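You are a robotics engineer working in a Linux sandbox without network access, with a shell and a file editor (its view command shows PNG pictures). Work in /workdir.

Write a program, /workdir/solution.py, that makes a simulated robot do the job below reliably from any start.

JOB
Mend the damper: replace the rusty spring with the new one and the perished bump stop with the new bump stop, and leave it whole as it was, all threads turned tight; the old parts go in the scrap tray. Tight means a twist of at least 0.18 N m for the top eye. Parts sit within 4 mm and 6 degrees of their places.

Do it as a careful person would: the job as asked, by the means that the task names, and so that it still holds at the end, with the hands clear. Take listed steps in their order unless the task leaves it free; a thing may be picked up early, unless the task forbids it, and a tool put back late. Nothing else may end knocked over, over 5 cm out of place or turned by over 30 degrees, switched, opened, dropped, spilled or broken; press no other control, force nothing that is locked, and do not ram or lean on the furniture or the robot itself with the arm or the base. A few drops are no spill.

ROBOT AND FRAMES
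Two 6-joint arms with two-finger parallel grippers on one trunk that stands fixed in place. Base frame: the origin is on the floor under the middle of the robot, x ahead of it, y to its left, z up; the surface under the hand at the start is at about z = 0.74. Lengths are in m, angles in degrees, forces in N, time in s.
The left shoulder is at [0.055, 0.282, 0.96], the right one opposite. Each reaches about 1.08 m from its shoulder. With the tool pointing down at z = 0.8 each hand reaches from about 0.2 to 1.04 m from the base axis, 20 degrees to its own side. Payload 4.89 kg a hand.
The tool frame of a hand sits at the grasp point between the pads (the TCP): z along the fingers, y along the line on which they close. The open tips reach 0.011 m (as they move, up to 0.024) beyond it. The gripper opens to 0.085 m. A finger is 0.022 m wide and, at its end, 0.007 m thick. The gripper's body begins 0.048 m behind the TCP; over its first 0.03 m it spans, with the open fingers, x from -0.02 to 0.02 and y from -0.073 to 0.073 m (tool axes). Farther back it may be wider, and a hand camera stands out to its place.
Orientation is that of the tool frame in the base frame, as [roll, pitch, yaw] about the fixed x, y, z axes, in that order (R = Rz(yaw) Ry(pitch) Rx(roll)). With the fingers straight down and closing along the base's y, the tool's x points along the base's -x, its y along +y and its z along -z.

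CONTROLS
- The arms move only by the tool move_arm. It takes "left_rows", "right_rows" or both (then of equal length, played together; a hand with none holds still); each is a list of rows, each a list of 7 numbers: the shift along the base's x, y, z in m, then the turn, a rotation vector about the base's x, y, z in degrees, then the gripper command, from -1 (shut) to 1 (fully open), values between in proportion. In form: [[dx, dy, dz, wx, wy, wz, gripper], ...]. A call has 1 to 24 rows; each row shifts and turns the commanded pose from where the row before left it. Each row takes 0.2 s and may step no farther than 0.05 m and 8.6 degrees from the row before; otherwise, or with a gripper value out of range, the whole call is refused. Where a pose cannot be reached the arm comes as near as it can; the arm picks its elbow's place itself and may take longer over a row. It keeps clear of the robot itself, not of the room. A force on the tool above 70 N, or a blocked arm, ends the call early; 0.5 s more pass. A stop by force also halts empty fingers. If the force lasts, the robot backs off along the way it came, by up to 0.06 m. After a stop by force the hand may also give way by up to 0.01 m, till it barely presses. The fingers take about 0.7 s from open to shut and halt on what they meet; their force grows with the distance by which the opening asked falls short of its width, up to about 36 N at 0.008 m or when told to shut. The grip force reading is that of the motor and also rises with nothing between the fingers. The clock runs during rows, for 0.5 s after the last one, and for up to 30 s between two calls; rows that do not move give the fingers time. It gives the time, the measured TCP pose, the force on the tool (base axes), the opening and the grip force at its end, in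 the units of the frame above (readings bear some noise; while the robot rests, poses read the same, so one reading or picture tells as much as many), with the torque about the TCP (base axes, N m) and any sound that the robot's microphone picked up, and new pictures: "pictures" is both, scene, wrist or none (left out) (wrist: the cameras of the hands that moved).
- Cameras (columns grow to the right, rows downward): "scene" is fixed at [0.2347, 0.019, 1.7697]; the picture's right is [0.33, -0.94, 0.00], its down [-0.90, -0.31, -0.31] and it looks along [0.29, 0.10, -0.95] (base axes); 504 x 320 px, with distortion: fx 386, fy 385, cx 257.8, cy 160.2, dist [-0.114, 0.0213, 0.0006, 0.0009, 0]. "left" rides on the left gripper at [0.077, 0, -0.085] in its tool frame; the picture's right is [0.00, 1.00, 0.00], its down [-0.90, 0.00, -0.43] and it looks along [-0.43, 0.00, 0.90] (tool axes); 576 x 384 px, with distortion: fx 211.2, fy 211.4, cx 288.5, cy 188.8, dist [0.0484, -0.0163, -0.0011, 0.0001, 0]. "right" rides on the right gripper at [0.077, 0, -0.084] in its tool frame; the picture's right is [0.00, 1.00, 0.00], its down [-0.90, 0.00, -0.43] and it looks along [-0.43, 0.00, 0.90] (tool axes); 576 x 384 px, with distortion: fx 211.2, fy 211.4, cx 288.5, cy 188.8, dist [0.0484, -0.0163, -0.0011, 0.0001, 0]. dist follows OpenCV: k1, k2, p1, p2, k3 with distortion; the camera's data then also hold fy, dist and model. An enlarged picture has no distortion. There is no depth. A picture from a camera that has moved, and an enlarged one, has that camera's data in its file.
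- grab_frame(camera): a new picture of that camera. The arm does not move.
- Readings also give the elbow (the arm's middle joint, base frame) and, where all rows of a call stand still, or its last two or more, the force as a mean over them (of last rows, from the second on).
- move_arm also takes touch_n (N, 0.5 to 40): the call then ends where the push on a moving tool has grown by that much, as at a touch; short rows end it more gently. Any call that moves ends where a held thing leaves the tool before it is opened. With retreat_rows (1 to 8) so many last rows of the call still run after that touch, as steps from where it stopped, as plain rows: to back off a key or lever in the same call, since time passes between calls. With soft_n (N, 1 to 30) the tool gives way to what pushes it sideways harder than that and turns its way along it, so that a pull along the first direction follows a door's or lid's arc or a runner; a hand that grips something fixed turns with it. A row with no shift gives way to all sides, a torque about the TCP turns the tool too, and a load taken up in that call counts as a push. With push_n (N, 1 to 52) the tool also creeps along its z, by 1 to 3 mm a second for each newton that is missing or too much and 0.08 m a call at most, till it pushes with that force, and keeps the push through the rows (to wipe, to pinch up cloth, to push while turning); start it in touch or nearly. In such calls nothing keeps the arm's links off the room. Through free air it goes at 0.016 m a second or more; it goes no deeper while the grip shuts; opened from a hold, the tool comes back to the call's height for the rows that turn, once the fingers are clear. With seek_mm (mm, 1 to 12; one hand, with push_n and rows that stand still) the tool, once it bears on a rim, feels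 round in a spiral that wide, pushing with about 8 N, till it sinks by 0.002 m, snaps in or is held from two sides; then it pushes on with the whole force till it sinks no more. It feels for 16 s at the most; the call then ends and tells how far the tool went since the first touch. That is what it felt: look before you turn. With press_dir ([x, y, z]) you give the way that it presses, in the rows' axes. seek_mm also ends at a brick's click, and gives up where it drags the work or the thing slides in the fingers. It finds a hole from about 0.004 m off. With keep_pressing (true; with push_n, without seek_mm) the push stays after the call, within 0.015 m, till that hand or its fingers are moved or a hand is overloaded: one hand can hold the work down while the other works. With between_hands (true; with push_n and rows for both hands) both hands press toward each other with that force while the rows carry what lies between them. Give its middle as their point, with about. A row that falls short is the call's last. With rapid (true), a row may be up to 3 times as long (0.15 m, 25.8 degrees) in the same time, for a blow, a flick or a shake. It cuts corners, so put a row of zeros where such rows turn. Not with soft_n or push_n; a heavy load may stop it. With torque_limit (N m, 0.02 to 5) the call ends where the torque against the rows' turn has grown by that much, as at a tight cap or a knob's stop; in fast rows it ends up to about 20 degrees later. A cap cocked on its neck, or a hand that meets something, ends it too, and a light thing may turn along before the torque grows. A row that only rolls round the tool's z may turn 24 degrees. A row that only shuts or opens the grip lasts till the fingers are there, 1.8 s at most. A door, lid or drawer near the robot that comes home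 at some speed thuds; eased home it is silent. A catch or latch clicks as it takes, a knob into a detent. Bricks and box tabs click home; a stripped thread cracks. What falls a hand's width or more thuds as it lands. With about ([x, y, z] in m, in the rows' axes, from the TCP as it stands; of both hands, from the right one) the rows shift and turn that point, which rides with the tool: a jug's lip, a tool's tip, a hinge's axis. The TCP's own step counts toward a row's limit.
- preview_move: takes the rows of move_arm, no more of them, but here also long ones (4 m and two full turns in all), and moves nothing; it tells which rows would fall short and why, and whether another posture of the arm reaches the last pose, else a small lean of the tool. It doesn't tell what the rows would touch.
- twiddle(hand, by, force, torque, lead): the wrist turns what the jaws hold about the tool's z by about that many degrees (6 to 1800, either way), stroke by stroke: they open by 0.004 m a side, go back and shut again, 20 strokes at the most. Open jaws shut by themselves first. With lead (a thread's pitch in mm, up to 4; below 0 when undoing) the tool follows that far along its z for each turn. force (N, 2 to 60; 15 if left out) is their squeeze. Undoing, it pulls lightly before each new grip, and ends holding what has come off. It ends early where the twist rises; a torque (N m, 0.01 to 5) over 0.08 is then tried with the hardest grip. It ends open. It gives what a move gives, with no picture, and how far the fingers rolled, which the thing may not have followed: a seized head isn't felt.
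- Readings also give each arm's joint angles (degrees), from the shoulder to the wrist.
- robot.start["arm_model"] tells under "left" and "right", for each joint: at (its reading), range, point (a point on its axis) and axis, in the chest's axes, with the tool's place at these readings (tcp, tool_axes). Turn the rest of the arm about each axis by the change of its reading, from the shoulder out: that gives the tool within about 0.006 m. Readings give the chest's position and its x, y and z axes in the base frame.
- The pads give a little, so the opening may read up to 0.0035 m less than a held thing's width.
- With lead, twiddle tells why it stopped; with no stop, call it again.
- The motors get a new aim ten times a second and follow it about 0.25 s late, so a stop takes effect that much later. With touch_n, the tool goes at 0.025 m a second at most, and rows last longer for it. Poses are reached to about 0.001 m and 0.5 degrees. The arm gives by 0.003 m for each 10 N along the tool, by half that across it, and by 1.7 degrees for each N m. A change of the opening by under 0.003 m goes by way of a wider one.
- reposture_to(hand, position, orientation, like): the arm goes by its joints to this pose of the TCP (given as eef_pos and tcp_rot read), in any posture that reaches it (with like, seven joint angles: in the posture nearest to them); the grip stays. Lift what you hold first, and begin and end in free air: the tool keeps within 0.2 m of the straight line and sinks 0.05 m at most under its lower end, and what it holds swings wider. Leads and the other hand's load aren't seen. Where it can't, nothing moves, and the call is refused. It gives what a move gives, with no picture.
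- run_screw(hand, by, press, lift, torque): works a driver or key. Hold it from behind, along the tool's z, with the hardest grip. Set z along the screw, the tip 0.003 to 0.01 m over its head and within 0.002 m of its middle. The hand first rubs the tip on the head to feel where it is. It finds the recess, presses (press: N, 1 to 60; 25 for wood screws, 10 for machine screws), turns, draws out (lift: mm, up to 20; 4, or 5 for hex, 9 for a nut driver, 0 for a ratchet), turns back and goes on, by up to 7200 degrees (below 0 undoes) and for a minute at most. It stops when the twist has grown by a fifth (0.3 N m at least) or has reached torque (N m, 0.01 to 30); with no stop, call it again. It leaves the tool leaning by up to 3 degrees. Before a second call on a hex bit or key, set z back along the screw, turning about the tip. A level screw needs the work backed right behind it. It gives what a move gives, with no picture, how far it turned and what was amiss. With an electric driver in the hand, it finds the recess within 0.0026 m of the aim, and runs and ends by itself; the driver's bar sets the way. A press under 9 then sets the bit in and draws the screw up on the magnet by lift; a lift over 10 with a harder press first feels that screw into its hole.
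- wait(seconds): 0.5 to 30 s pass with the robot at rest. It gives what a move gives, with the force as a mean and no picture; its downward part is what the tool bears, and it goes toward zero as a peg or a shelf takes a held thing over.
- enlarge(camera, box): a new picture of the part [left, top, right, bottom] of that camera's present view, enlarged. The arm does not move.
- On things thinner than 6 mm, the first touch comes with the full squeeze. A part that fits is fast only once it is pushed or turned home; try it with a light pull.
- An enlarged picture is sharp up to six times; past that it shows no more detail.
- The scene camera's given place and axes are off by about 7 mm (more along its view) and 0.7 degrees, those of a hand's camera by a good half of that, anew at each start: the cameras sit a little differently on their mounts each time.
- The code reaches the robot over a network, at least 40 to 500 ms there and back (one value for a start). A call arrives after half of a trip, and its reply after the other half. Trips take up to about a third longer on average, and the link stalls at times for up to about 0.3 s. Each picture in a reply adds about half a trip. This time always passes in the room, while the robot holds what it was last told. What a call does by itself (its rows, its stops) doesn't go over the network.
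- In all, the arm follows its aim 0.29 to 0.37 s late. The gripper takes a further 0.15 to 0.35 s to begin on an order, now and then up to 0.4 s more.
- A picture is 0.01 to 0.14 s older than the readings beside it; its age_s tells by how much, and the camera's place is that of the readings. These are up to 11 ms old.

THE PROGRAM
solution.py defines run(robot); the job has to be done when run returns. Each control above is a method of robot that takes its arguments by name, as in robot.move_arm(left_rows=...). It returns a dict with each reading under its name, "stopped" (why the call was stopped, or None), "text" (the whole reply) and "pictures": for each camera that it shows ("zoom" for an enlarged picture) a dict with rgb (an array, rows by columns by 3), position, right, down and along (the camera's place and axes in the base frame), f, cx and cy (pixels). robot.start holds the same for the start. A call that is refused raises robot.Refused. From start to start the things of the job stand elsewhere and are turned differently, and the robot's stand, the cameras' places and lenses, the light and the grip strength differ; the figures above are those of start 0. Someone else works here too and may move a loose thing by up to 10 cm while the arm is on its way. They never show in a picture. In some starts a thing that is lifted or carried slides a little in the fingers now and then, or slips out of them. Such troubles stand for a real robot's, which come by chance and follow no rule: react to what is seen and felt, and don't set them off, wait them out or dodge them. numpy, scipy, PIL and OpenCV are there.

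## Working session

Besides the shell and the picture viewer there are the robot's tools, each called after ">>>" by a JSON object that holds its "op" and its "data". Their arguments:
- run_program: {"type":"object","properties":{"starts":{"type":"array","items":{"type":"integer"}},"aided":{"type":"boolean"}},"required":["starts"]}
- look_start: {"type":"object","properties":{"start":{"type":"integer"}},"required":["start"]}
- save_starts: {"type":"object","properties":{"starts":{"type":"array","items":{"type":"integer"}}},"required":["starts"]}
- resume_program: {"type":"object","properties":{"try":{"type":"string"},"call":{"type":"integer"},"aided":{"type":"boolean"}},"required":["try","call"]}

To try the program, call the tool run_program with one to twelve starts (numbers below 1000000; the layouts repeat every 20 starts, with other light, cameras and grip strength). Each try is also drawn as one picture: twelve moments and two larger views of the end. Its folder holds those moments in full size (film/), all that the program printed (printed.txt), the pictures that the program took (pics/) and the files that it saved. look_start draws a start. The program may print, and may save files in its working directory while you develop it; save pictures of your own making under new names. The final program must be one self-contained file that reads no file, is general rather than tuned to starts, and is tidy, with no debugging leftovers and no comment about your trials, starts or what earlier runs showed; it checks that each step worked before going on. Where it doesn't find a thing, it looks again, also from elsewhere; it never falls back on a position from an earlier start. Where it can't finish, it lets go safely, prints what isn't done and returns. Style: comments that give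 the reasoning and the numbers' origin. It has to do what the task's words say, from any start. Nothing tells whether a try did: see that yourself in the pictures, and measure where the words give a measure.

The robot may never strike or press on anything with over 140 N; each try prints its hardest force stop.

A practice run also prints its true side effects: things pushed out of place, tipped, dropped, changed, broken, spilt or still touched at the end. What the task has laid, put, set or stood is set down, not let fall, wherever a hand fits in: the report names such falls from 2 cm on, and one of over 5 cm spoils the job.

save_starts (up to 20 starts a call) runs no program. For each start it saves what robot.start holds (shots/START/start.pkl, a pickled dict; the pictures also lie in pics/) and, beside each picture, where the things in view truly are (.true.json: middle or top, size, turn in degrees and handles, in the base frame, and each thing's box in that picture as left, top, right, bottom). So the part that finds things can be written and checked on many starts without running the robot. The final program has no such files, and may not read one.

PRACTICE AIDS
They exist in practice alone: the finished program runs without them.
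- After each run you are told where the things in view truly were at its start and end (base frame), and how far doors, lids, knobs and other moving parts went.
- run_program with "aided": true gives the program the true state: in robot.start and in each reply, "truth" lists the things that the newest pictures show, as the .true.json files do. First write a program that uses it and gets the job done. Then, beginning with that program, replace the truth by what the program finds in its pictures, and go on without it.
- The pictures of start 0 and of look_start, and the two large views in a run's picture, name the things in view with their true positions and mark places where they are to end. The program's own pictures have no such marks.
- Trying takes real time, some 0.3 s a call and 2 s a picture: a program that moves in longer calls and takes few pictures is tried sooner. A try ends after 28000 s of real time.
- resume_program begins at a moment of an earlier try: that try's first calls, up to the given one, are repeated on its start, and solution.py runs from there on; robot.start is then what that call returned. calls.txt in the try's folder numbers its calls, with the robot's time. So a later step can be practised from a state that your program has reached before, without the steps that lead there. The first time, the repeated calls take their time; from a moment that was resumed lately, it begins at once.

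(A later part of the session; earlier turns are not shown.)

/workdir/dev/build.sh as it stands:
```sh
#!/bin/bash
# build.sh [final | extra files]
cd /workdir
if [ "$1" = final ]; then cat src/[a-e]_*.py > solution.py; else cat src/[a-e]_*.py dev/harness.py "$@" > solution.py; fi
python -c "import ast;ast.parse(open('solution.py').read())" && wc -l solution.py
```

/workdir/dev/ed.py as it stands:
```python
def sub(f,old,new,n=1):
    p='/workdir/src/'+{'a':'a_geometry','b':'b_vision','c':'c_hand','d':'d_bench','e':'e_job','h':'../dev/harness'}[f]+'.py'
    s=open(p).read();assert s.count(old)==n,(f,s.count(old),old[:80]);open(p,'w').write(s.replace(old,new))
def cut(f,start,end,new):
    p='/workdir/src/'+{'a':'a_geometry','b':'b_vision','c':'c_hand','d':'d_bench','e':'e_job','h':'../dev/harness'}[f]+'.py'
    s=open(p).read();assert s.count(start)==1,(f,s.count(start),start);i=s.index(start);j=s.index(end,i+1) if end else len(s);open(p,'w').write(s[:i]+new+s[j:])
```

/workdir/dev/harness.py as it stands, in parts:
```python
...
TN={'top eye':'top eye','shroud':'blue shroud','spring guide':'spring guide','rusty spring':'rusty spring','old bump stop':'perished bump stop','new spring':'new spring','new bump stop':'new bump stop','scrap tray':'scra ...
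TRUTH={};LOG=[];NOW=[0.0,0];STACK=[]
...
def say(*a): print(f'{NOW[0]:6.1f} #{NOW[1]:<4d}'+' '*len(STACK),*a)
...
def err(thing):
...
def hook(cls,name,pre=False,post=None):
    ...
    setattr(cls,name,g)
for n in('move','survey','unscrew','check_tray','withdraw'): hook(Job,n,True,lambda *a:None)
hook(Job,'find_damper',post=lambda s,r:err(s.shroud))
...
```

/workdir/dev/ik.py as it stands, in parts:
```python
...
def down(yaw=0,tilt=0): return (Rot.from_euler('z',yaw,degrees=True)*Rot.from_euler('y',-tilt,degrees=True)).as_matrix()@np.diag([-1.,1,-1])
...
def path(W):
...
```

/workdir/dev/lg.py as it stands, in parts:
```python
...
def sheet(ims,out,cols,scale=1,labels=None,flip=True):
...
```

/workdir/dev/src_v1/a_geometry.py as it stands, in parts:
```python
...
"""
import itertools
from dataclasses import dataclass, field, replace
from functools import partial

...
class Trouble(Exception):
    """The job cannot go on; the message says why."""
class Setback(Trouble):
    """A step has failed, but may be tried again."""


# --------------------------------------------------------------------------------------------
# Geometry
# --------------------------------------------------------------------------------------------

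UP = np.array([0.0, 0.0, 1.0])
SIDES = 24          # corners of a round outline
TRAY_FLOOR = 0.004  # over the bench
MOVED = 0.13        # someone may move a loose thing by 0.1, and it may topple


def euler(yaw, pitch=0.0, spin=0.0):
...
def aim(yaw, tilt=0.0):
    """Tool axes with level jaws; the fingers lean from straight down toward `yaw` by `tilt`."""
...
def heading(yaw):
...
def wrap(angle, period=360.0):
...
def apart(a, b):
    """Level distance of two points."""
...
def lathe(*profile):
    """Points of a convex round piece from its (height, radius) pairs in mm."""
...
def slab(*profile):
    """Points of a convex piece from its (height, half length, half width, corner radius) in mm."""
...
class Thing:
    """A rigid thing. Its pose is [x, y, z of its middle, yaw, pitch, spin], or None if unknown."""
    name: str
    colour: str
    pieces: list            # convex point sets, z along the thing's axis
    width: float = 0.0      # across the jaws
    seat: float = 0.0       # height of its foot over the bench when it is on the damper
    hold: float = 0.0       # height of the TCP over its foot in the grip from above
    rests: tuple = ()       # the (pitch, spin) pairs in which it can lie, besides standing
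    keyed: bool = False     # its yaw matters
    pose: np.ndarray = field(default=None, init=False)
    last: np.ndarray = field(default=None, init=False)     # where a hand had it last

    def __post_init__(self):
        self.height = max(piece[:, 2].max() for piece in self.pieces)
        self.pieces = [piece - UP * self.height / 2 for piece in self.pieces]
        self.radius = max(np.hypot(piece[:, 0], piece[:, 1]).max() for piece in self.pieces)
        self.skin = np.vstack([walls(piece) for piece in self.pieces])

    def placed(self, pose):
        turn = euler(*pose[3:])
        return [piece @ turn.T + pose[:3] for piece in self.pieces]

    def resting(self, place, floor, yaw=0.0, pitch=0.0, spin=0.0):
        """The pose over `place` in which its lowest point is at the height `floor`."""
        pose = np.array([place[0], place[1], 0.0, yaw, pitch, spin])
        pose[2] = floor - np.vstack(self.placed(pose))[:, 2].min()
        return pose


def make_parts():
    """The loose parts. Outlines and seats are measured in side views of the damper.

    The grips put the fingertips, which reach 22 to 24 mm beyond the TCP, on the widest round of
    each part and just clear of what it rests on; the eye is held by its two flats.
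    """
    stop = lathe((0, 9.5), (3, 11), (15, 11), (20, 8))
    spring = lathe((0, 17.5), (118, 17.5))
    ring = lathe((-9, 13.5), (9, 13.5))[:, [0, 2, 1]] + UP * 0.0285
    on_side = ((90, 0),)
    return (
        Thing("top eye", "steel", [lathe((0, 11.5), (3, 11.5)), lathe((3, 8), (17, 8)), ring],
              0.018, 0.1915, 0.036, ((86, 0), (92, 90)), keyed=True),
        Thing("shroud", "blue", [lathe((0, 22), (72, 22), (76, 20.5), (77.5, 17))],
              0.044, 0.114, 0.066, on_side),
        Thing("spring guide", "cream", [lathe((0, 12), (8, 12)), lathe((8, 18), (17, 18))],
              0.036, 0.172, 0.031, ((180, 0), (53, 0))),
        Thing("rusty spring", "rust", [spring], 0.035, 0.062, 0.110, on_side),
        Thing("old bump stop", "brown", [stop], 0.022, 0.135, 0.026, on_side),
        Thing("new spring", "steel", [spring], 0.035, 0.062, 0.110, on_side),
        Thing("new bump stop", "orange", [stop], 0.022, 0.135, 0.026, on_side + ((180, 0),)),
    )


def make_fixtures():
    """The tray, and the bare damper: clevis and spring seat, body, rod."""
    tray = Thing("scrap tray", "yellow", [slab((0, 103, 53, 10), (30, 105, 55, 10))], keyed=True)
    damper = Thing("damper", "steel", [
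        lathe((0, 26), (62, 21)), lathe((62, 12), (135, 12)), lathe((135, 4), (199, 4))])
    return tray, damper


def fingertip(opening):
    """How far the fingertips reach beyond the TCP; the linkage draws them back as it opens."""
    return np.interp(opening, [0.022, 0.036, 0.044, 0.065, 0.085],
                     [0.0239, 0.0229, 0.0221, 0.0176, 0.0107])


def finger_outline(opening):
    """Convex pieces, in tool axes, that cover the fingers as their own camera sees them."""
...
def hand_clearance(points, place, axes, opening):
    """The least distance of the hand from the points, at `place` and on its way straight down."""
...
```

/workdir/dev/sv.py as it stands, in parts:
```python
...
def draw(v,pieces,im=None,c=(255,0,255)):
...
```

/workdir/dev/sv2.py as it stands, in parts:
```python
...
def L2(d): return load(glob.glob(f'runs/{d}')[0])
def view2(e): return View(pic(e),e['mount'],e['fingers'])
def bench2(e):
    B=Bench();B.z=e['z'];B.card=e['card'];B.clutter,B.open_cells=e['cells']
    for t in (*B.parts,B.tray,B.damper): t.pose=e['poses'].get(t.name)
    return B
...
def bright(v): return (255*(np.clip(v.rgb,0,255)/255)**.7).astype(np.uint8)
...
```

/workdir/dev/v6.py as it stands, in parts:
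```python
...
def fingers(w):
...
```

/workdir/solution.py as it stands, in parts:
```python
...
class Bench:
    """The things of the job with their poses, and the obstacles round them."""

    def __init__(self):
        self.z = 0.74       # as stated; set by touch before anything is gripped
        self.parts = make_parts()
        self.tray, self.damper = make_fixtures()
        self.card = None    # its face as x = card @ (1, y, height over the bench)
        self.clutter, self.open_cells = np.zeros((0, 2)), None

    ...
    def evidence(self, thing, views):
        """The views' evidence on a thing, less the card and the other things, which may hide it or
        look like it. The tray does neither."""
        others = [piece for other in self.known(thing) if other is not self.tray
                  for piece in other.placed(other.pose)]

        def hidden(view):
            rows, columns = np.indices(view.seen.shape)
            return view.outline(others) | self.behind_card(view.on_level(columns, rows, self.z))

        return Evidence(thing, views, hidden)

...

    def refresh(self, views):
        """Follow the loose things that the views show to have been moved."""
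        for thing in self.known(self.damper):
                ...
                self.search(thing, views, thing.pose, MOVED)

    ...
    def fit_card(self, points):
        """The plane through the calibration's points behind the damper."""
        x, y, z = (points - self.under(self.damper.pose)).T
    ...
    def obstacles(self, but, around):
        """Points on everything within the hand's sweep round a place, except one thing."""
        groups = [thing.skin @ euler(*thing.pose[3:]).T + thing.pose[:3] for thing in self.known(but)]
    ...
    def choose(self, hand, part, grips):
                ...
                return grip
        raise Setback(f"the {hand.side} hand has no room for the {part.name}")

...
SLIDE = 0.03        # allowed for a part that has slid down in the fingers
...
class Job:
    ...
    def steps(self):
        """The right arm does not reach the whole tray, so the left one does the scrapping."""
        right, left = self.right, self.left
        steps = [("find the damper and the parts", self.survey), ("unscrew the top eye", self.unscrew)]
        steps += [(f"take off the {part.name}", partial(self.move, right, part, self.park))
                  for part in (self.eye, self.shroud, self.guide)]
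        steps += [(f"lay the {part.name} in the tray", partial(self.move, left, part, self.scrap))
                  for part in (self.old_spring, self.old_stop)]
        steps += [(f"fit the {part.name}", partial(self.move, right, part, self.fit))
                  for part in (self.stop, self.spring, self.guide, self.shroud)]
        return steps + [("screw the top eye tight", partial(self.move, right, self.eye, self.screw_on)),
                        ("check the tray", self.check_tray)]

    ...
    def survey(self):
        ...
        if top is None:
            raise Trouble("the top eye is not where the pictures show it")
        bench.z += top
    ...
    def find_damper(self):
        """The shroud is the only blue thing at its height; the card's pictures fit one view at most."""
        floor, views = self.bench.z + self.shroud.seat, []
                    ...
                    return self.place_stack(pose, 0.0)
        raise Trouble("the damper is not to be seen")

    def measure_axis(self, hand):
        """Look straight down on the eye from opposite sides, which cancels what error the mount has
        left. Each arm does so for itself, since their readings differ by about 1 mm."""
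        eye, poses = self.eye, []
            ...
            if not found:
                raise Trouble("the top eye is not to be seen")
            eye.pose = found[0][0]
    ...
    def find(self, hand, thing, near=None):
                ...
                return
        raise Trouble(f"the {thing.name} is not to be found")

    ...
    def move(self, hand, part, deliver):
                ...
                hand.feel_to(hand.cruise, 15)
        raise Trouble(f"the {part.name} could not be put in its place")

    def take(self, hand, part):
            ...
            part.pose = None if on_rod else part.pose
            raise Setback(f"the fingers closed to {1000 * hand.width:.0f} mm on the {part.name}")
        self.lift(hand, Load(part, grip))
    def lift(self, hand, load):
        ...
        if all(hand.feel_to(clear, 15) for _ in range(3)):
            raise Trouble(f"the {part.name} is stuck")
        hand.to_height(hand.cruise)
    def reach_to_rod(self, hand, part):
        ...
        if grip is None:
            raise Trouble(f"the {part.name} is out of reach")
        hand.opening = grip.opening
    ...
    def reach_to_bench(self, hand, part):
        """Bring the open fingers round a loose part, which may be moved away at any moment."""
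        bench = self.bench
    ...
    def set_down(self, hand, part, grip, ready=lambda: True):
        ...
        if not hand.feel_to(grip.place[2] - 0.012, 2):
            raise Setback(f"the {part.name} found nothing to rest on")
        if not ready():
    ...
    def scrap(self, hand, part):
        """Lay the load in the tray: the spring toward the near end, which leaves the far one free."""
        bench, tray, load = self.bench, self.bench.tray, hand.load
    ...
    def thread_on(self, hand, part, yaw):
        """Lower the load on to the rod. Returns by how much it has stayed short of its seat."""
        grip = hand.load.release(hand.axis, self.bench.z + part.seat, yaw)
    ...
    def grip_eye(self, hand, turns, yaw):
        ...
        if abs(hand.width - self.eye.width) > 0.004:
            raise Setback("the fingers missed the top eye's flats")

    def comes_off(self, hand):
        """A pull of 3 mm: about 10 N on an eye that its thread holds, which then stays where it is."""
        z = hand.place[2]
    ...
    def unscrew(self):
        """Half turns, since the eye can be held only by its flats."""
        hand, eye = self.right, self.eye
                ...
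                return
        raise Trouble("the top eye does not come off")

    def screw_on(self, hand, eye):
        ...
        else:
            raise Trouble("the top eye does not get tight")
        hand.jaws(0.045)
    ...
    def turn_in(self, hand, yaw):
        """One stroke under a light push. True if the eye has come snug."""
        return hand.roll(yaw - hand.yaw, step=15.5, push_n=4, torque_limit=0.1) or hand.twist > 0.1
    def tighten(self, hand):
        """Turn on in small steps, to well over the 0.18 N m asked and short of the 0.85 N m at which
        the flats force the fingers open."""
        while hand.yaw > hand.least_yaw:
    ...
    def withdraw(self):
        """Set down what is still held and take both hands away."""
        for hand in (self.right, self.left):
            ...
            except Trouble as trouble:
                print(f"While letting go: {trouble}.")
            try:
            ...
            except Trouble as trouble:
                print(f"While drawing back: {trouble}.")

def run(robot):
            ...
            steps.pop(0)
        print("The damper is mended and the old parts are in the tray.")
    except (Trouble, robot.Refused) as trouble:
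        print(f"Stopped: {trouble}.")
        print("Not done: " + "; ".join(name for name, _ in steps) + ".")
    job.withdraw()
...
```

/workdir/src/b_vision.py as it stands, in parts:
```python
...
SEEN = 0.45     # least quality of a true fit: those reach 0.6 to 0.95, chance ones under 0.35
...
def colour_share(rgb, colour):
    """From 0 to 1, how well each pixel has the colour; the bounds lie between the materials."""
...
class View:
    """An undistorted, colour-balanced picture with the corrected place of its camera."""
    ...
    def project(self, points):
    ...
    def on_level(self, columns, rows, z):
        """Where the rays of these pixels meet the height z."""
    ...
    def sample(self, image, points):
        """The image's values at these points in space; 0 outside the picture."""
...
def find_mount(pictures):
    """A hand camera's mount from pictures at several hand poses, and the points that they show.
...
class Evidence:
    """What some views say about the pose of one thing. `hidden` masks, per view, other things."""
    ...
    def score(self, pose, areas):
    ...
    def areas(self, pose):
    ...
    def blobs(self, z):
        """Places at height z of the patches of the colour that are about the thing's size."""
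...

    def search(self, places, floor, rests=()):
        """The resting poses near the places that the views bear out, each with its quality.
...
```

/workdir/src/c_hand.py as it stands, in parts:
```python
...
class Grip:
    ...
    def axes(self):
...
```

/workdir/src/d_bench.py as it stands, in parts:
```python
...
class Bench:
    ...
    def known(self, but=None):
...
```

```bash
cd /workdir && for s in 16 14 5; do echo == $s; sed -n 126,146p runs/019_start$s/calls.txt | cut -c1-200; done; grep -n "inhand\|STOP" runs/015_start16/out.txt | head -20;  grep -n "inhand\|STOP" runs/015_start14/out.txt | head -20
```

```text
== 16
126 232.9 s enlarge
127 237.3 s move_arm
128 237.5 s enlarge
129 239.8 s move_arm
130 240.8 s move_arm
131 243.1 s move_arm
132 243.3 s enlarge
133 247.8 s move_arm
134 248.0 s enlarge
135 249.8 s move_arm
136 250.9 s move_arm
137 252.7 s move_arm
138 253.0 s enlarge
139 257.4 s move_arm
140 257.7 s enlarge
141 259.8 s move_arm
142 260.8 s move_arm
143 262.7 s move_arm
144 262.9 s enlarge
145 267.3 s move_arm
146 267.6 s enlarge
== 14
126 217.5 s move_arm
127 219.9 s move_arm
128 220.9 s move_arm
129 221.9 s move_arm
130 223.9 s move_arm
131 226.6 s move_arm
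132 227.8 s move_arm
133 228.8 s move_arm
134 229.7 s move_arm
135 231.3 s move_arm
136 233.9 s move_arm
137 235.0 s move_arm
138 237.1 s move_arm
139 238.4 s move_arm
140 239.4 s move_arm
141 242.2 s move_arm
142 242.4 s enlarge
143 246.7 s move_arm
144 246.8 s enlarge
145 248.5 s move_arm
146 249.5 s move_arm
== 5
126 224.7 s move_arm
127 225.8 s move_arm
128 226.8 s move_arm
129 228.7 s move_arm
130 231.4 s move_arm
131 232.6 s move_arm
132 233.7 s move_arm
133 234.7 s move_arm
134 235.8 s move_arm
135 237.2 s move_arm
136 239.9 s move_arm
137 241.1 s move_arm
138 243.3 s move_arm
139 244.8 s move_arm
140 245.8 s move_arm
141 248.5 s move_arm
142 248.7 s enlarge
143 253.1 s move_arm
144 253.3 s enlarge
145 255.2 s move_arm
146 256.2 s move_arm
9:  inhand top eye gripped 156.4 [ 0.1 -0.3 14.3] tilt 0 w 0.018 z 0.9753
10:  inhand top eye lifted 158.3 [ 0.2 -0.1 15.4] tilt 0 w 0.018 z 1.0024
11:  inhand top eye low 164.2 [ 0.9 -0.2 15. ] tilt 0 w 0.018 z 0.793
14:  inhand blue shroud gripped 180.9 [ 0.1 -0.4 27.1] tilt 1 w 0.0443 z 0.9201
15:  inhand blue shroud lifted 184.4 [ 0.1  0.3 27.4] tilt 1 w 0.0443 z 1.0254
16:  inhand blue shroud low 188.6 [-0.4 -0.4 27.2] tilt 1 w 0.0443 z 0.8202
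19:  inhand spring guide gripped 201.4 [ 0.   0.2 23.9] tilt 0 w 0.036 z 0.9449
20:  inhand spring guide lifted 203.6 [ 0.4  0.  25. ] tilt 0 w 0.036 z 0.99
21:  inhand spring guide low 207.8 [-0.2 -0.4 24.3] tilt 0 w 0.036 z 0.7873
24:  inhand rusty spring gripped 230.0 [23.9 -0.4 28.6] tilt 0 w 0.0358 z 0.8981
25:  inhand rusty spring lifted 234.5 [40.7 -0.2 45.6] tilt 0 w 0.0358 z 1.054
26:  inhand rusty spring turned 242.5 [38.   0.4 47.3] tilt 86 w 0.0358 z 0.8987
27:  inhand rusty spring low 245.4 [37.9 -0.2 47.3] tilt 86 w 0.0358 z 0.7797
29:  inhand perished bump stop gripped 268.6 [-0.8  0.4 17.6] tilt 0 w 0.022 z 0.9026
30:  inhand perished bump stop lifted 272.6 [-0.7  0.1 17.6] tilt 0 w 0.022 z 0.9856
31:  inhand perished bump stop low 276.9 [-0.4 -0.4 17.2] tilt 0 w 0.022 z 0.7902
32:  inhand new bump stop gripped 301.1 [-0.2  0.2 16.9] tilt 1 w 0.0206 z 0.7679
33:  inhand new bump stop lifted 302.7 [-0.7  0.1 16.7] tilt 1 w 0.0206 z 0.8067
34:  inhand new bump stop over 309.1 [-0.3 -0.6 17.2] tilt 1 w 0.0206 z 0.9742
39:  inhand new bump stop put 341.2 [-0.1 -0.1 17.1] tilt 0 w 0.0205 z 0.9021
9:  inhand top eye gripped 146.1 [-0.5 -0.6 14.4] tilt 0 w 0.0178 z 0.9754
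10:  inhand top eye lifted 147.7 [ 0.2  0.3 14.3] tilt 0 w 0.0178 z 1.0023
11:  inhand top eye low 153.1 [-0.3  0.6 14.4] tilt 0 w 0.0178 z 0.7934
14:  inhand blue shroud gripped 168.8 [ 0.2  0.4 26.1] tilt 1 w 0.0444 z 0.9191
15:  inhand blue shroud lifted 172.0 [-0.1  0.5 25.8] tilt 1 w 0.0444 z 1.0248
16:  inhand blue shroud low 175.8 [ 1.1 -0.1 27. ] tilt 0 w 0.0439 z 0.821
19:  inhand spring guide gripped 190.5 [-0.5  0.3 23.3] tilt 0 w 0.036 z 0.9443
20:  inhand spring guide lifted 192.4 [-0.2 -0.  23.8] tilt 0 w 0.036 z 0.9898
21:  inhand spring guide low 196.2 [-0.9 -0.1 23.7] tilt 0 w 0.036 z 0.7877
24:  inhand rusty spring gripped 216.4 [23.9 -0.  29.1] tilt 0 w 0.0356 z 0.8985
25:  inhand rusty spring lifted 220.6 [43.1 -0.3 46. ] tilt 0 w 0.0356 z 1.057
26:  inhand rusty spring turned 227.7 [38.8 -0.2 50.4] tilt 83 w 0.0356 z 0.9024
27:  inhand rusty spring low 230.2 [38.3 -0.4 51. ] tilt 83 w 0.0356 z 0.7841
29:  inhand perished bump stop gripped 248.9 [-0.3 -0.1 17.8] tilt 0 w 0.0222 z 0.9028
30:  inhand perished bump stop lifted 252.7 [ 0.1  0.1 17.8] tilt 0 w 0.0222 z 0.9848
31:  inhand perished bump stop low 257.0 [-1.8  0.2 18.9] tilt 36 w 0.0203 z 0.7989
32:  inhand new bump stop gripped 280.4 [ 0.5 -0.1 17.4] tilt 1 w 0.0212 z 0.7684
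33:  inhand new bump stop lifted 281.8 [ 0.6 -0.3 17.7] tilt 1 w 0.0212 z 0.8057
34:  inhand new bump stop over 290.6 [ 1.  -0.  17.5] tilt 1 w 0.0212 z 0.9735
39:  inhand new bump stop put 307.8 [ 0.7  0.4 17.6] tilt 1 w 0.0209 z 0.9026
```

```bash
cd /workdir
python - <<'E'
import sys;sys.path.insert(0,'dev')
from sv2 import *
ims=[];lab=[]
for r,c in(('019_start16',(126,128)),('019_start14',(142,144)),('019_start5',(142,144))):
    for e in L2(r):
        if e['call'] in c:
            v=view2(e);B=bench2(e);im=bright(v)
            for t in B.known(): draw(v,t.placed(t.pose),im)
            ims.append(im);lab.append(r+str(e['call']))
sheet(ims,'pics/v.png',2,1,labels=lab)
E
```

```text
(no output)
```

View /workdir/pics/v.png

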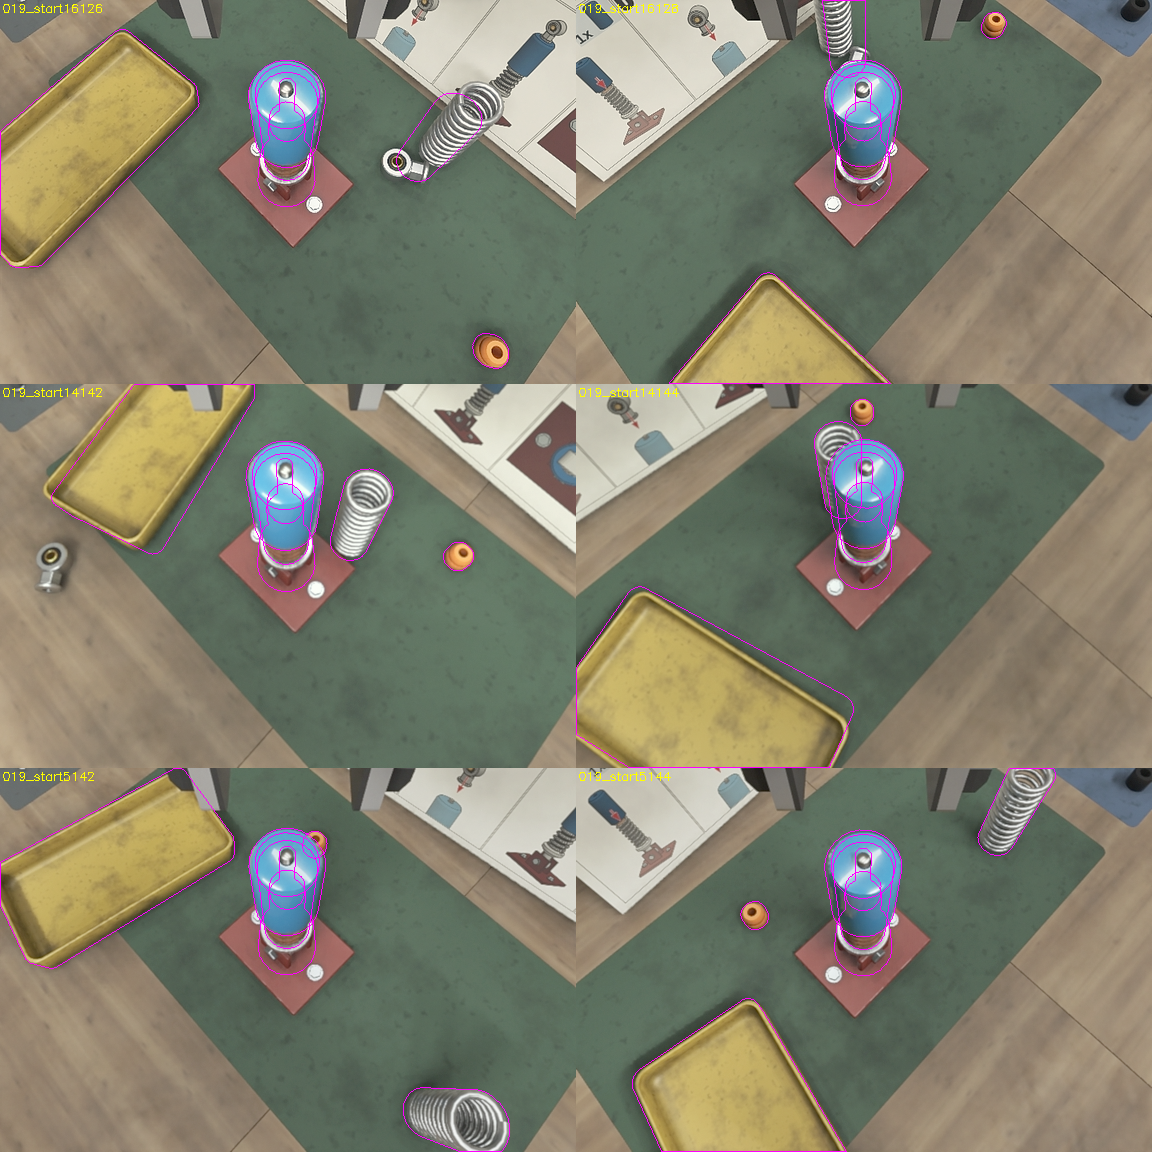

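```bash
cd /workdir && python - <<'E'
import sys;sys.path.insert(0,'dev')
from sv2 import *
np.set_printoptions(precision=1,suppress=True)
def tri(vs,px):
    A=np.zeros((3,3));b=np.zeros(3)
    for v,(c,r) in zip(vs,px):
        d=v.axes@np.linalg.inv(v.matrix)@[c,r,1];d/=np.linalg.norm(d);M=np.eye(3)-np.outer(d,d);A+=M;b+=M@v.origin
    return np.linalg.solve(A,b)
L=L2('019_start5');E=[e for e in L if e['call'] in(142,144)];V=[view2(e) for e in E];D=np.array([.655,-.015,.74])
def unflip(x,y): return (575-x,383-y)
# picture coords from the sheet
a={'near-right':((293,1013-768),(930-576,940-768)),'near-left':((220,937-768),(855-576,1015-768))}
for k,(p,q) in a.items(): print(k,(tri(V,[unflip(*p),unflip(*q)])-D)*1e3)
for z in(.746,.748,.75,.752):
    print(z,[(V[0].on_level(*map(float,unflip(*p)),z)-D)[:2]*1e3 for p in((293,245),(220,169),(353,184),(315,204))],[(V[1].on_level(*map(float,unflip(*p)),z)-D)[:2]*1e3 for p in((354,172),(279,247),(219,186),(257,206))])
ims=[]
for v in V:
    c=v.project(D).astype(int);ims.append(bright(v)[c[1]-80:c[1]+60,c[0]-80:c[0]+80])
for e in L2('018_start2'):
    if e['call'] in(238,239,271,272,293,294):
        v=view2(e);c=v.project(np.array([.605,-.065,.78])).astype(int)
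        if 80<c[0]<496 and 70<c[1]<314: ims.append(bright(v)[c[1]-70:c[1]+70,c[0]-80:c[0]+80])
sheet(ims,'pics/v.png',3,3)
E
```

```text
near-right [-39.4 -49.1   5.7]
near-left [-38.9  47.3   5. ]
0.746 [array([-38.5, -49.1]), array([-39.,  47.]), array([ 39. , -49.7]), array([  0.8, -37.8])] [array([-40.3, -48.9]), array([-39. ,  47.4]), array([38.2, 49. ]), array([ 0.4, 36.7])]
0.748 [array([-38.7, -49.2]), array([-39.2,  46.4]), array([ 38.4, -49.8]), array([  0.4, -38. ])] [array([-40.5, -48.3]), array([-39.2,  47.5]), array([37.7, 49.1]), array([-0. , 36.9])]
0.75 [array([-38.9, -49.4]), array([-39.4,  45.8]), array([ 37.8, -50. ]), array([  0. , -38.3])] [array([-40.6, -47.8]), array([-39.4,  47.7]), array([37.1, 49.2]), array([-0.4, 37.1])]
0.752 [array([-39.1, -49.6]), array([-39.6,  45.2]), array([ 37.3, -50.1]), array([ -0.3, -38.5])] [array([-40.8, -47.2]), array([-39.5,  47.8]), array([36.6, 49.4]), array([-0.8, 37.3])]
```

View /workdir/pics/v.png

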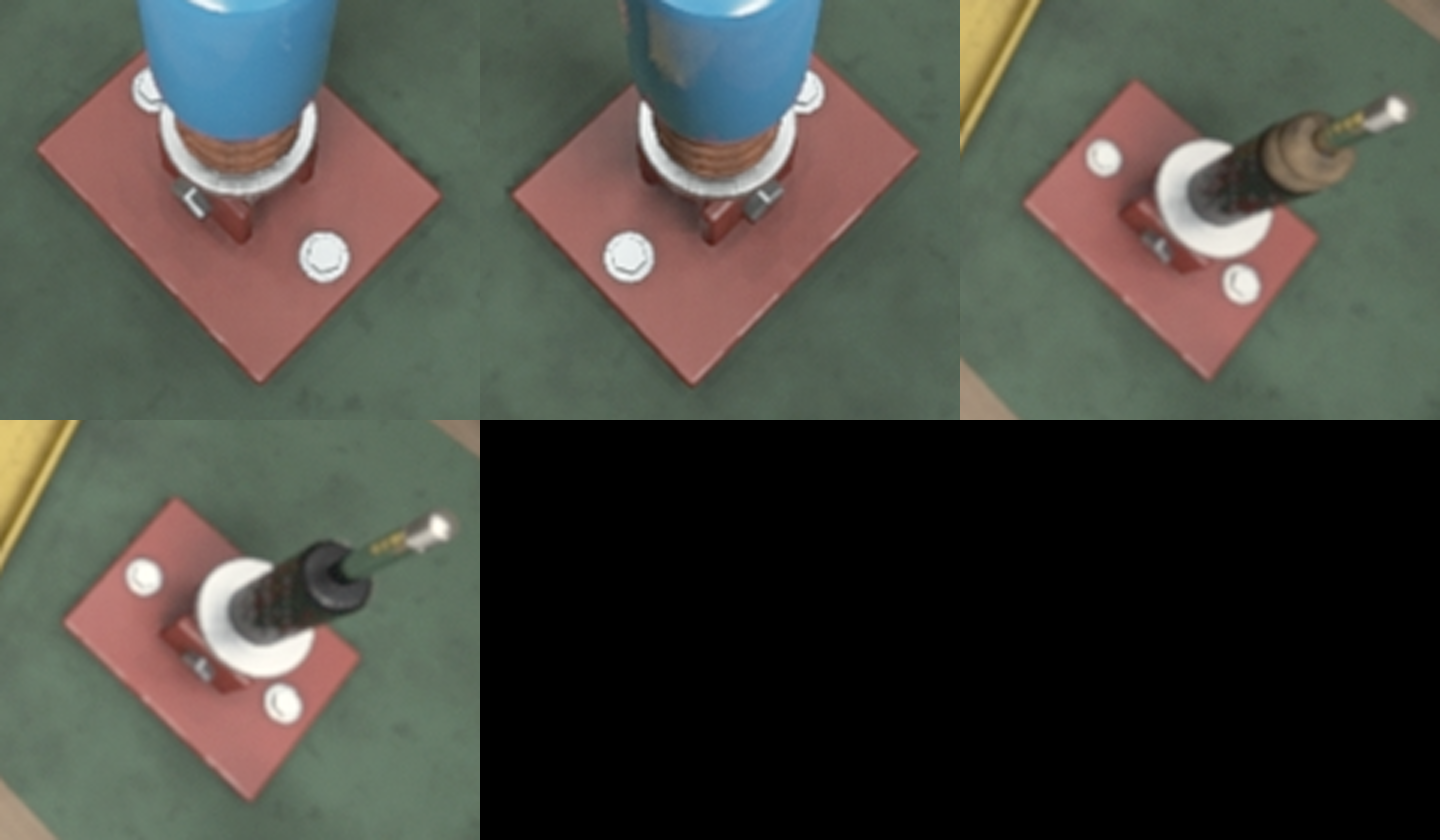

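```bash
cd /workdir && python - <<'E'
import sys;sys.path.insert(0,'/workdir/dev')
from ed import *
sub('a','''    last: np.ndarray = field(default=None, init=False)     # where a hand had it last
''','')
sub('a','''    keyed: bool = False     # its yaw matters
''','''    keyed: bool = False     # its yaw matters
    worn: bool = False      # it goes in the tray, whichever way up
''')
sub('a','''    """A step has failed, but may be tried again."""
''','''    """A step has failed, but may be tried again."""


class Slipped(Setback):
    """The part that was held has left the fingers."""


class NoRoom(Setback):
    """This hand cannot get at the part."""
''')
sub('a','TRAY_FLOOR = 0.004  # over the bench\n','TRAY_FLOOR = 0.004  # over the bench\nROD_TOP = 0.199     # over the bench\nSLIDE = 0.03        # allowed for a part that has slid down in the fingers\n')
cut('a','def make_parts','def fingertip','''def make_parts():
    """The loose parts. Outlines and seats are measured in side views of the damper.

    The grips are deep, so that a part may slide a little; the fingertips, which reach 22 to 24 mm
    beyond the TCP, stay just clear of what it rests on. The eye is held by its two flats.
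    """
    stop = lathe((0, 9.5), (3, 11), (15, 11), (20, 8))
    spring = lathe((0, 17.5), (118, 17.5))
    ring = lathe((-9, 13.5), (9, 13.5))[:, [0, 2, 1]] + UP * 0.0285
    on_side, upside_down = (90, 0), (180, 0)
    return (
        Thing("top eye", "steel", [lathe((0, 11.5), (3, 11.5)), lathe((3, 8), (17, 8)), ring],
              0.018, 0.1915, 0.030, ((86, 0), (94, 90)), keyed=True),
        Thing("shroud", "blue", [lathe((0, 22), (72, 22), (76, 20.5), (77.5, 17))],
              0.044, 0.114, 0.056, (on_side,)),
        Thing("spring guide", "cream", [lathe((0, 12), (8, 12)), lathe((8, 18), (17, 18))],
              0.036, 0.172, 0.031, (on_side, upside_down, (53, 0))),
        Thing("rusty spring", "rust", [spring], 0.035, 0.062, 0.098, (on_side,), worn=True),
        Thing("old bump stop", "brown", [stop], 0.022, 0.135, 0.026, (on_side,), worn=True),
        Thing("new spring", "steel", [spring], 0.035, 0.062, 0.098, (on_side,)),
        Thing("new bump stop", "orange", [stop], 0.022, 0.135, 0.026, (on_side, upside_down)),
    )


def make_fixtures():
    """The tray; the base plate; and the bare damper: clevis and spring seat, body, rod, two bolts."""
    tray = Thing("scrap tray", "yellow", [slab((0, 103, 53, 10), (30, 105, 55, 10))], keyed=True)
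    plate = Thing("base plate", "red", [slab((0, 49, 39, 1), (6, 49, 39, 1))])
    bolts = [lathe((6, 8), (13, 8)) + [x, 0, 0] for x in (-0.0375, 0.0375)]
    damper = Thing("damper", "steel", [lathe((0, 26), (62, 21)), lathe((62, 12), (135, 12)),
                                       lathe((135, 4), (1000 * ROD_TOP, 4)), *bolts])
    return tray, plate, damper


''')
cut('b','    def search(self',None,'''    def search(self, places, floor, rests=(), allowed=lambda pose: True):
        """Resting poses near the places, each with its quality, the best first.

        `floor` gives the height of the level under a place; `rests` are tried besides standing.
        """
        found = []
        for pitch, spin in ((0, 0), *rests):
            yaws = range(0, 360, 30) if pitch % 180 else range(0, 180, 30) if self.thing.keyed else [0]
            guesses = [self.thing.resting(place, floor(place), yaw, pitch, spin)
                       for place in places for yaw in yaws]
            guesses.sort(key=lambda guess: -self.score(guess, self.areas(guess)))
            tried = []
            for guess in guesses:
                fresh = all(apart(guess, other) > 0.012 or abs(wrap(guess[3] - other[3])) > 75 for other in tried)
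                if len(tried) < 5 and fresh and allowed(guess):
                    tried.append(guess)
                    pose = self.settle(guess)
                    if allowed(pose):
                        # Things mostly stand, and a small one looks much the same whichever way is up.
                        found.append((pose, self.quality(pose) - (0.03 if pitch else 0)))
        return sorted(found, key=lambda entry: -entry[1])


''')
E
cat > src/c_hand.py <<'E'
# --------------------------------------------------------------------------------------------
# One hand
# --------------------------------------------------------------------------------------------

TILTS = (-60, 45)   # beyond these the hand's body or its camera meets the bench before a short part


@dataclass
class Grip:
    """A pose of the hand at a part, with the opening in which it comes or leaves."""
    place: np.ndarray
    yaw: float
    tilt: float
    opening: float
    cost: float = 0.0       # the clearance that is worth giving up to avoid it
    plain: bool = True      # the part can be delivered in this grip
    down_tilt: float = 0.0  # the tilt at which the part is to be set down again
    down_yaw: float = 90.0  # and the best yaw for that

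    @property
    def axes(self):
        return aim(self.yaw, self.tilt)


class Load:
    """A part as it sits in the fingers."""

    def __init__(self, part, grip):
        self.part, self.grip = part, grip
        self.pieces = [(piece - grip.place) @ grip.axes for piece in part.placed(part.pose)]
        self.middle = (part.pose[:3] - grip.place) @ grip.axes
        self.skin = (part.skin_at(part.pose) - grip.place) @ grip.axes
        self.length = np.linalg.norm(self.skin, axis=1).max()      # how far it may hang under the TCP

    def release(self, spot, floor, yaw, cost=0.0):
        """The grip in which its middle is over `spot` and it rests at the height `floor`."""
        axes = aim(yaw, self.grip.down_tilt)
        place = np.r_[spot[:2] - axes[:2] @ self.middle, floor - (np.vstack(self.pieces) @ axes[2]).min()]
        return Grip(place, yaw, self.grip.down_tilt, self.grip.opening - 0.004, cost)


class Hand:
    """Moves are planned from the last reading, so small errors of the arm do not add up."""

    def __init__(self, robot, side, bench):
        self.robot, self.side, self.bench = robot, side, bench
        self.mirror = 1 if side == "right" else -1
        self.shoulder = np.array([0.055, -0.282 * self.mirror])
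        # The last joint's +-175 degrees leave these yaws anywhere over this part of the bench.
        self.least_yaw, self.most_yaw = sorted((-120 * self.mirror, 168 * self.mirror))
        self.mount = np.r_[np.zeros(6), np.ones(3)]
        self.reference = None   # one calibrated view, with the hand's place and axes then
        self.axis = None        # the damper's axis as this arm reads it
        self.load = None
        self.note(robot.start)
        self.opening = self.width

    # ---- Moving ----

    @property
    def cruise(self):
        """The height at which the fingers pass over the eye, and their load over the rod."""
        return self.bench.z + max(0.28, ROD_TOP + 0.01 + SLIDE + (self.load.length if self.load else 0))

    def note(self, reply):
        self.place = np.array(reply[self.side + "_eef_pos"])
        self.axes = Rotation.from_euler("xyz", reply[self.side + "_tcp_rot"], degrees=True).as_matrix()
        self.width = reply[self.side + "_grip_width"]
        self.twist = reply[self.side + "_torque"][2]
        middle = (self.least_yaw + self.most_yaw) / 2
        self.yaw = middle + wrap(np.degrees(np.arctan2(-self.axes[0, 1], self.axes[1, 1])) - middle)
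        self.tilt = np.degrees(np.arctan2(self.axes[:, 2] @ heading(self.yaw), -self.axes[2, 2]))

    def yaws(self, yaw=0.0, period=15):
        """The yaws within the wrist's range that differ from `yaw` by a multiple of `period`."""
        return np.arange(self.least_yaw + (yaw - self.least_yaw) % period, self.most_yaw, period)

    def with_jaws(self, rows):
        command = min(1.0, 2 * self.opening / 0.085 - 1)
        return {self.side + "_rows": [[*map(float, row), float(command)] for row in rows]}

    def play(self, rows, **options):
        """Run rows of shifts and turns. True if a touch or a torque limit ended them."""
        for first in range(0, len(rows), 24):
            reply = self.robot.move_arm(**self.with_jaws(rows[first:first + 24]), **options)
            self.note(reply)
            stopped = reply["stopped"] or ""
            if self.load and ("left the tool" in stopped or self.width < 0.012):    # no part is that thin
                part, self.load = self.load.part, None
                raise Slipped(f"the {part.name} slipped out of the fingers")
            if stopped and (not options or "passed its limit" in stopped):
                raise Setback(f"the {self.side} hand was stopped: {stopped}")
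            if stopped:
                return True
        return False

    def rows_through(self, poses, step, turn):
        """Rows from here through the poses (place, yaw, tilt), with the jaws level all the way."""
        rows, axes = [], self.axes
        poses = [np.r_[pose] for pose in ((self.place, self.yaw, self.tilt), *poses)]
        for start, end in zip(poses, poses[1:]):
            change = end - start
            count = int(max(np.linalg.norm(change[:3]) / step, np.linalg.norm(change[3:]) / turn)) + 1
            for pose in np.linspace(start, end, count + 1)[1:]:
                before, axes = axes, aim(*pose[3:])
                turned = Rotation.from_matrix(axes @ before.T).as_rotvec(degrees=True)
                rows.append(np.r_[change[:3] / count, turned])
        return rows

    def above(self, place, z):
        """The point at height z nearest to a place that the arm reaches with the fingers down."""
        reach = 0.77 - 0.45 * (z - 1.02)        # from the joints' ranges, less a margin
        way = place[:2] - self.shoulder
        return np.r_[self.shoulder + way * min(1, reach / np.linalg.norm(way)), z]

    def serves(self, place):
        """Whether the hand gets over a place with ease, and without crowding the other arm."""
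        return apart(self.above(place, self.cruise), place) < 0.001 and place[1] * self.mirror < 0.2

    def route(self, place, yaw, tilt):
        """Up to the cruising height, across with the fingers down, and only there into the tilt."""
        z = self.cruise
        return [(np.r_[self.place[:2], max(z, self.place[2])], self.yaw, self.tilt),
                (self.above(self.place, max(z, self.place[2])), self.yaw, 0),
                (self.above(place, z), yaw, 0), (np.r_[place[:2], z], yaw, tilt)]

    def go(self, place, yaw, tilt=0.0, by=()):
        """Move through free air; a last, still row lets the arm catch up."""
        for poses in (by, ()):
            self.play(self.rows_through([*poses, (place, yaw, tilt)], 0.04, 7) + [np.zeros(6)])
            if np.linalg.norm(self.place - place) < 0.006 and np.hypot(self.yaw - yaw, self.tilt - tilt) < 3:
                return
        raise Setback(f"the {self.side} hand cannot reach {np.round(place, 3).tolist()}")

    def travel(self, place, yaw, tilt=0.0):
        """Go to the cruising height over a place."""
        *by, end = self.route(place, yaw, tilt)
        self.go(*end, by=by)

    def rest(self):
        """Go beside the job, clear of the other arm."""
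        place = [0.36, -0.46 * self.mirror]
        if apart(self.place, place) > 0.01:
            self.travel(place, 0)

    def can_reach(self, grip):
        if apart(grip.place - 0.2 * grip.axes[:, 2], self.shoulder) > 0.87:     # the wrist is too far
            return False
        poses = self.route(grip.place, grip.yaw, grip.tilt) + [(grip.place, grip.yaw, grip.tilt)]
        return "fall short" not in self.robot.preview_move(**self.with_jaws(self.rows_through(poses, 0.2, 45)))["text"]

    def settle(self, place, yaw, tilt=0.0):
        """Work off the arm's backlash; the gain under 1 keeps it from hunting."""
        for _ in range(3):
            turn = Rotation.from_matrix(aim(yaw, tilt) @ self.axes.T).as_rotvec(degrees=True)
            if np.abs(place - self.place).max() < 0.0005 and np.abs(turn).max() < 0.4:
                return
            self.play([0.7 * np.r_[place - self.place, turn]])

    def to_height(self, z, step=0.04, **options):
        """Move straight up or down. True if a touch ended it."""
        count = int(abs(z - self.place[2]) / step) + 1
        return self.play([np.r_[UP * (z - self.place[2]) / count, 0, 0, 0]] * count, **options)

    def feel_to(self, z, force=3):
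        """The same, slowly; 3 N is five times the noise of the force reading."""
        return self.to_height(z, 0.005, touch_n=force)

    def roll(self, angle, rise=0.0, step=22.5, **options):
        """Turn a hand that points down by `angle` of yaw. True if the torque limit ended it."""
        count = int(abs(angle) / step) + 1
        return self.play([np.r_[UP * rise, -self.axes[:, 2] * angle] / count] * count, **options)

    def seek(self):
        """Feel round for the hole with the part that bears on a rim."""
        self.play([np.zeros(6)] * 3, push_n=8, seek_mm=5)

    def jaws(self, opening):
        """Set the opening; 0 grips. Opening lets go of the load."""
        self.opening = opening
        if opening:
            self.load = None
        self.play([np.zeros(6)])

    # ---- Looking ----

    def in_front(self):
        """The fingers and their load, which hide the bench from the camera."""
        pieces = finger_outline(self.width) + (self.load.pieces if self.load else [])
        return [piece @ self.axes.T + self.place for piece in pieces]

    def calibrate(self, centre):
        """Six looks at a place, turned about all three axes so that each error of the mount shows.
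        Returns the views, and the points in space that they share."""
        shots = []
        self.travel(centre - [0.04, 0, 0], 0)
        for x, y, z, yaw, tilt in ((-0.05, 0, 0.38, 0, 0), (-0.06, 0.08, 0.31, -10, 20),
                                   (-0.04, 0.05, 0.32, -65, 0), (-0.05, 0, 0.31, 0, -18),
                                   (-0.04, -0.06, 0.32, 65, 0), (-0.06, -0.1, 0.31, 10, 20)):
            self.go(centre + [x, y * self.mirror, z], yaw * self.mirror, tilt)
            shots.append((self.robot.grab_frame(camera=self.side)["pictures"][self.side], self.in_front()))
        self.mount, points = find_mount([picture for picture, _ in shots])
        views = [View(picture, self.mount, fingers) for picture, fingers in shots]
        self.reference = (views[-1], self.place, self.axes)
        return views, points

    def look(self, box=None):
        """The camera's whole view, or a box of it enlarged."""
        if box is None:
            picture = self.robot.grab_frame(camera=self.side)["pictures"][self.side]
        else:
            picture = self.robot.enlarge(camera=self.side, box=box)["pictures"]["zoom"]
        return View(picture, self.mount, self.in_front())

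    def look_at(self, place, reach):
        """A view enlarged so far that the ball of this reach round a place fills it."""
        view, origin, axes = self.reference
        ball = place[:3] + reach * np.array([euler(yaw, pitch)[:, 2] for yaw in range(0, 360, 30) for pitch in (60, 90)])
        size = np.array(view.seen.shape[::-1])
        pixels = np.clip(view.project((ball - self.place) @ self.axes @ axes.T + origin), 0, size)
        half = size / 2 * max((np.ptp(pixels, axis=0) / size).max(), 1 / 6)     # sharp up to six times
        middle = np.clip((pixels.min(0) + pixels.max(0)) / 2, half, size - half)
        return self.look([int(round(edge)) for edge in np.r_[middle - half, middle + half]])

    def look_closely(self, thing):
        return self.look_at(thing.pose, np.hypot(thing.radius, thing.height / 2) + 0.015)

    def vantage_points(self, place):
        """Go to two poses, a quarter turn apart, from which a place lies clear of the fingers."""
        for yaw in sorted((-45, 45), key=lambda yaw: abs(yaw - self.yaw)):
            spot = np.maximum(place[:2] - 0.03 * heading(yaw)[:2], [0.33, -1])
            self.travel(self.above(spot, self.cruise), yaw)
            yield

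    # ---- Gripping ----

    def grips_on(self, part):
        """The ways to take a loose part. In any but a plain one it has to be set down again first."""
        yaw, pitch, spin = part.pose[3:]
        pinch = part.pose[:3] + euler(yaw, pitch)[:, 2] * (min(part.hold, 0.7 * part.height) - part.height / 2)
        skin = part.skin_at(part.pose)
        floor = np.vstack(part.placed(part.pose))[:, 2].min()
        is_round = pitch % 180 == 0 and not part.keyed
        for turned, tilt in itertools.product(self.yaws(0 if is_round else yaw), range(-45, 46, 15)):
            axes = aim(turned, tilt)
            if pitch == 0 and tilt == 0:
                place = np.r_[pinch[:2], floor + part.hold]
            else:
                place = pinch - 0.012 * axes[:, 2]
                tips = fingertip(part.width) * -axes[2, 2] + 0.011 * abs(axes[2, 0])
                place[2] = max(place[2], floor + 0.002 + tips)
            local = (skin - place) @ axes
            width = 2 * np.abs(local[np.abs(local[:, 0]) < 0.02, 1]).max(initial=0.009)
            to_foot = 0 if is_round else wrap(turned - yaw - 180)
            cost, plain, down_tilt, down_yaw = self.sequel(part, to_foot, tilt)
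            for room in (0.022, 0.012):
                if width + room < 0.085:
                    extra = (0.022 - room) / 4 + 2e-5 * abs(turned - self.yaw) + 3e-5 * abs(tilt)
                    yield Grip(place, turned, tilt, width + room, cost + extra, plain, down_tilt, down_yaw)

    def sequel(self, part, to_foot, tilt):
        """What a grip is good for, as the last four fields of a Grip. `to_foot` is the angle between
        the hand's heading and the way in which a lying part's foot points."""
        pitch, skew = part.pose[4], abs(wrap(to_foot, 180))
        square = skew < 1
        if square and (part.worn or pitch == tilt == 0):
            return 0.0, True, tilt, 90 * self.mirror
        if pitch == 0:
            return 0.008 + 1e-4 * min(skew, 90 - skew), False, tilt, 90 * self.mirror
        # Heading for its foot, the hand rights a part by tilting back; heading for its top, forward.
        # What is upside down is turned as far as it goes, and righted at the next grip.
        upright = tilt - pitch if abs(to_foot) < 90 else tilt + pitch
        down_tilt = np.clip(upright, *TILTS)
        if square and (abs(upright - down_tilt) < 5 or pitch == 180 and tilt >= 30):
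            # Tilted far, the arm reaches the bench only with the fingers pointing away from the robot.
            return 0.008 + 3e-5 * abs(upright - down_tilt), False, down_tilt, 160 * self.mirror * (down_tilt < 0)
        # Otherwise it is laid down as it is, in the open, with its foot pointing away.
        return 0.02 + 1e-4 * min(skew, 90 - skew), False, tilt, 90 * round(to_foot / 90)


E
cat > src/d_bench.py <<'E'
# --------------------------------------------------------------------------------------------
# What is where
# --------------------------------------------------------------------------------------------

class Bench:
    """The things of the job with their poses, and the obstacles round them."""

    def __init__(self):
        self.z = 0.74           # as stated; set by touch before anything is gripped
        self.parts = make_parts()
        self.tray, self.plate, self.damper = make_fixtures()
        self.card = None        # its face as x = card @ (1, y, height over the bench)
        self.first_views = []   # the bench as it was at the start, less the loose things of this job
        self.clutter = self.open_cells = np.zeros((0, 2))
        self.failed = []        # grips that met something or missed

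    def known(self, but=None):
        return [thing for thing in (*self.parts, self.tray, self.plate, self.damper)
                if thing.pose is not None and thing is not but]

    def loose(self):
        return [thing for thing in self.known() if thing is self.tray or not self.on_rod(thing)]

    def under(self, place):
        return np.r_[place[:2], self.z]

    def seated(self, part, yaw=0.0):
        return part.resting(self.damper.pose, self.z + part.seat, yaw)

    def on_rod(self, part):
        return part.pose is not None and apart(part.pose, self.damper.pose) < 0.005

    def in_tray(self, part):
        return all(self.tray.spans(point) for point in part.skin_at(part.pose))

    def floor(self, place):
        return self.z + (TRAY_FLOOR if self.tray.spans(place) else self.plate.height if self.plate.spans(place) else 0)

    def behind_card(self, points):
        if self.card is None:
            return np.zeros(np.shape(points)[:-1], bool)
        return points[..., 0] > self.card[0] + self.card[1] * points[..., 1]

    # ---- Finding things ----

    def evidence(self, thing, views):
        """The views' evidence on a thing, less the card and the other things, which may hide it or
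        look like it. Tray and plate do neither."""
        others = [piece for other in self.known(thing) if other not in (self.tray, self.plate)
                  for piece in other.placed(other.pose)]

        def hidden(view):
            rows, columns = np.indices(view.seen.shape)
            return view.outline(others) | self.behind_card(view.on_level(columns, rows, self.z))

        return Evidence(thing, views, hidden)

    def poses(self, evidence, places):
        """Poses near the places, with their qualities, but none of what was there from the start."""
        thing = evidence.thing
        before = Evidence(thing, self.first_views)
        return evidence.search(places, (lambda _: self.z) if thing is self.tray else self.floor, thing.rests,
                               lambda pose: apart(pose, self.damper.pose) > 0.028 and before.quality(pose) < 0.25)

    def candidates(self, thing, views, near, reach, least):
        """The likely poses of a loose thing within reach of a place, one for each spot."""
        evidence = self.evidence(thing, views)
        heights = {thing.height / 2, thing.radius} if thing.rests else {thing.height / 2}
        places = [place for height in heights for place in evidence.blobs(self.z + height)
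                  if apart(place, near) < reach]
        found = []
        for pose, quality in self.poses(evidence, places):
            if quality > least and all(apart(pose, other) > 0.025 for other in found):
                found.append(pose)
        return found

    def verify(self, thing, views):
        """Fit a thing afresh, in any way that it can rest, where it should be. False if it isn't there."""
        found = self.poses(self.evidence(thing, views), [thing.pose])
        if not found or found[0][1] < SEEN or apart(found[0][0], thing.pose) > 0.02:
            return False
        thing.pose = found[0][0]
        return True

    def refit(self, thing, views, tolerance):
        """A thing's pose as the views show it, if it rests as before and has not moved too far."""
        evidence = self.evidence(thing, views)
        pose = evidence.settle(thing.pose)
        if apart(pose, thing.pose) < tolerance and evidence.quality(pose, unseen=1.0) > SEEN:
            return pose
        return None

    def refresh(self, views):
        """Follow the loose things that the views show to have been moved, and return them."""
        moved = []
        for thing in self.loose():
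            if self.refit(thing, views, 0.006) is None:
                found = self.candidates(thing, views, thing.pose, MOVED, SEEN)
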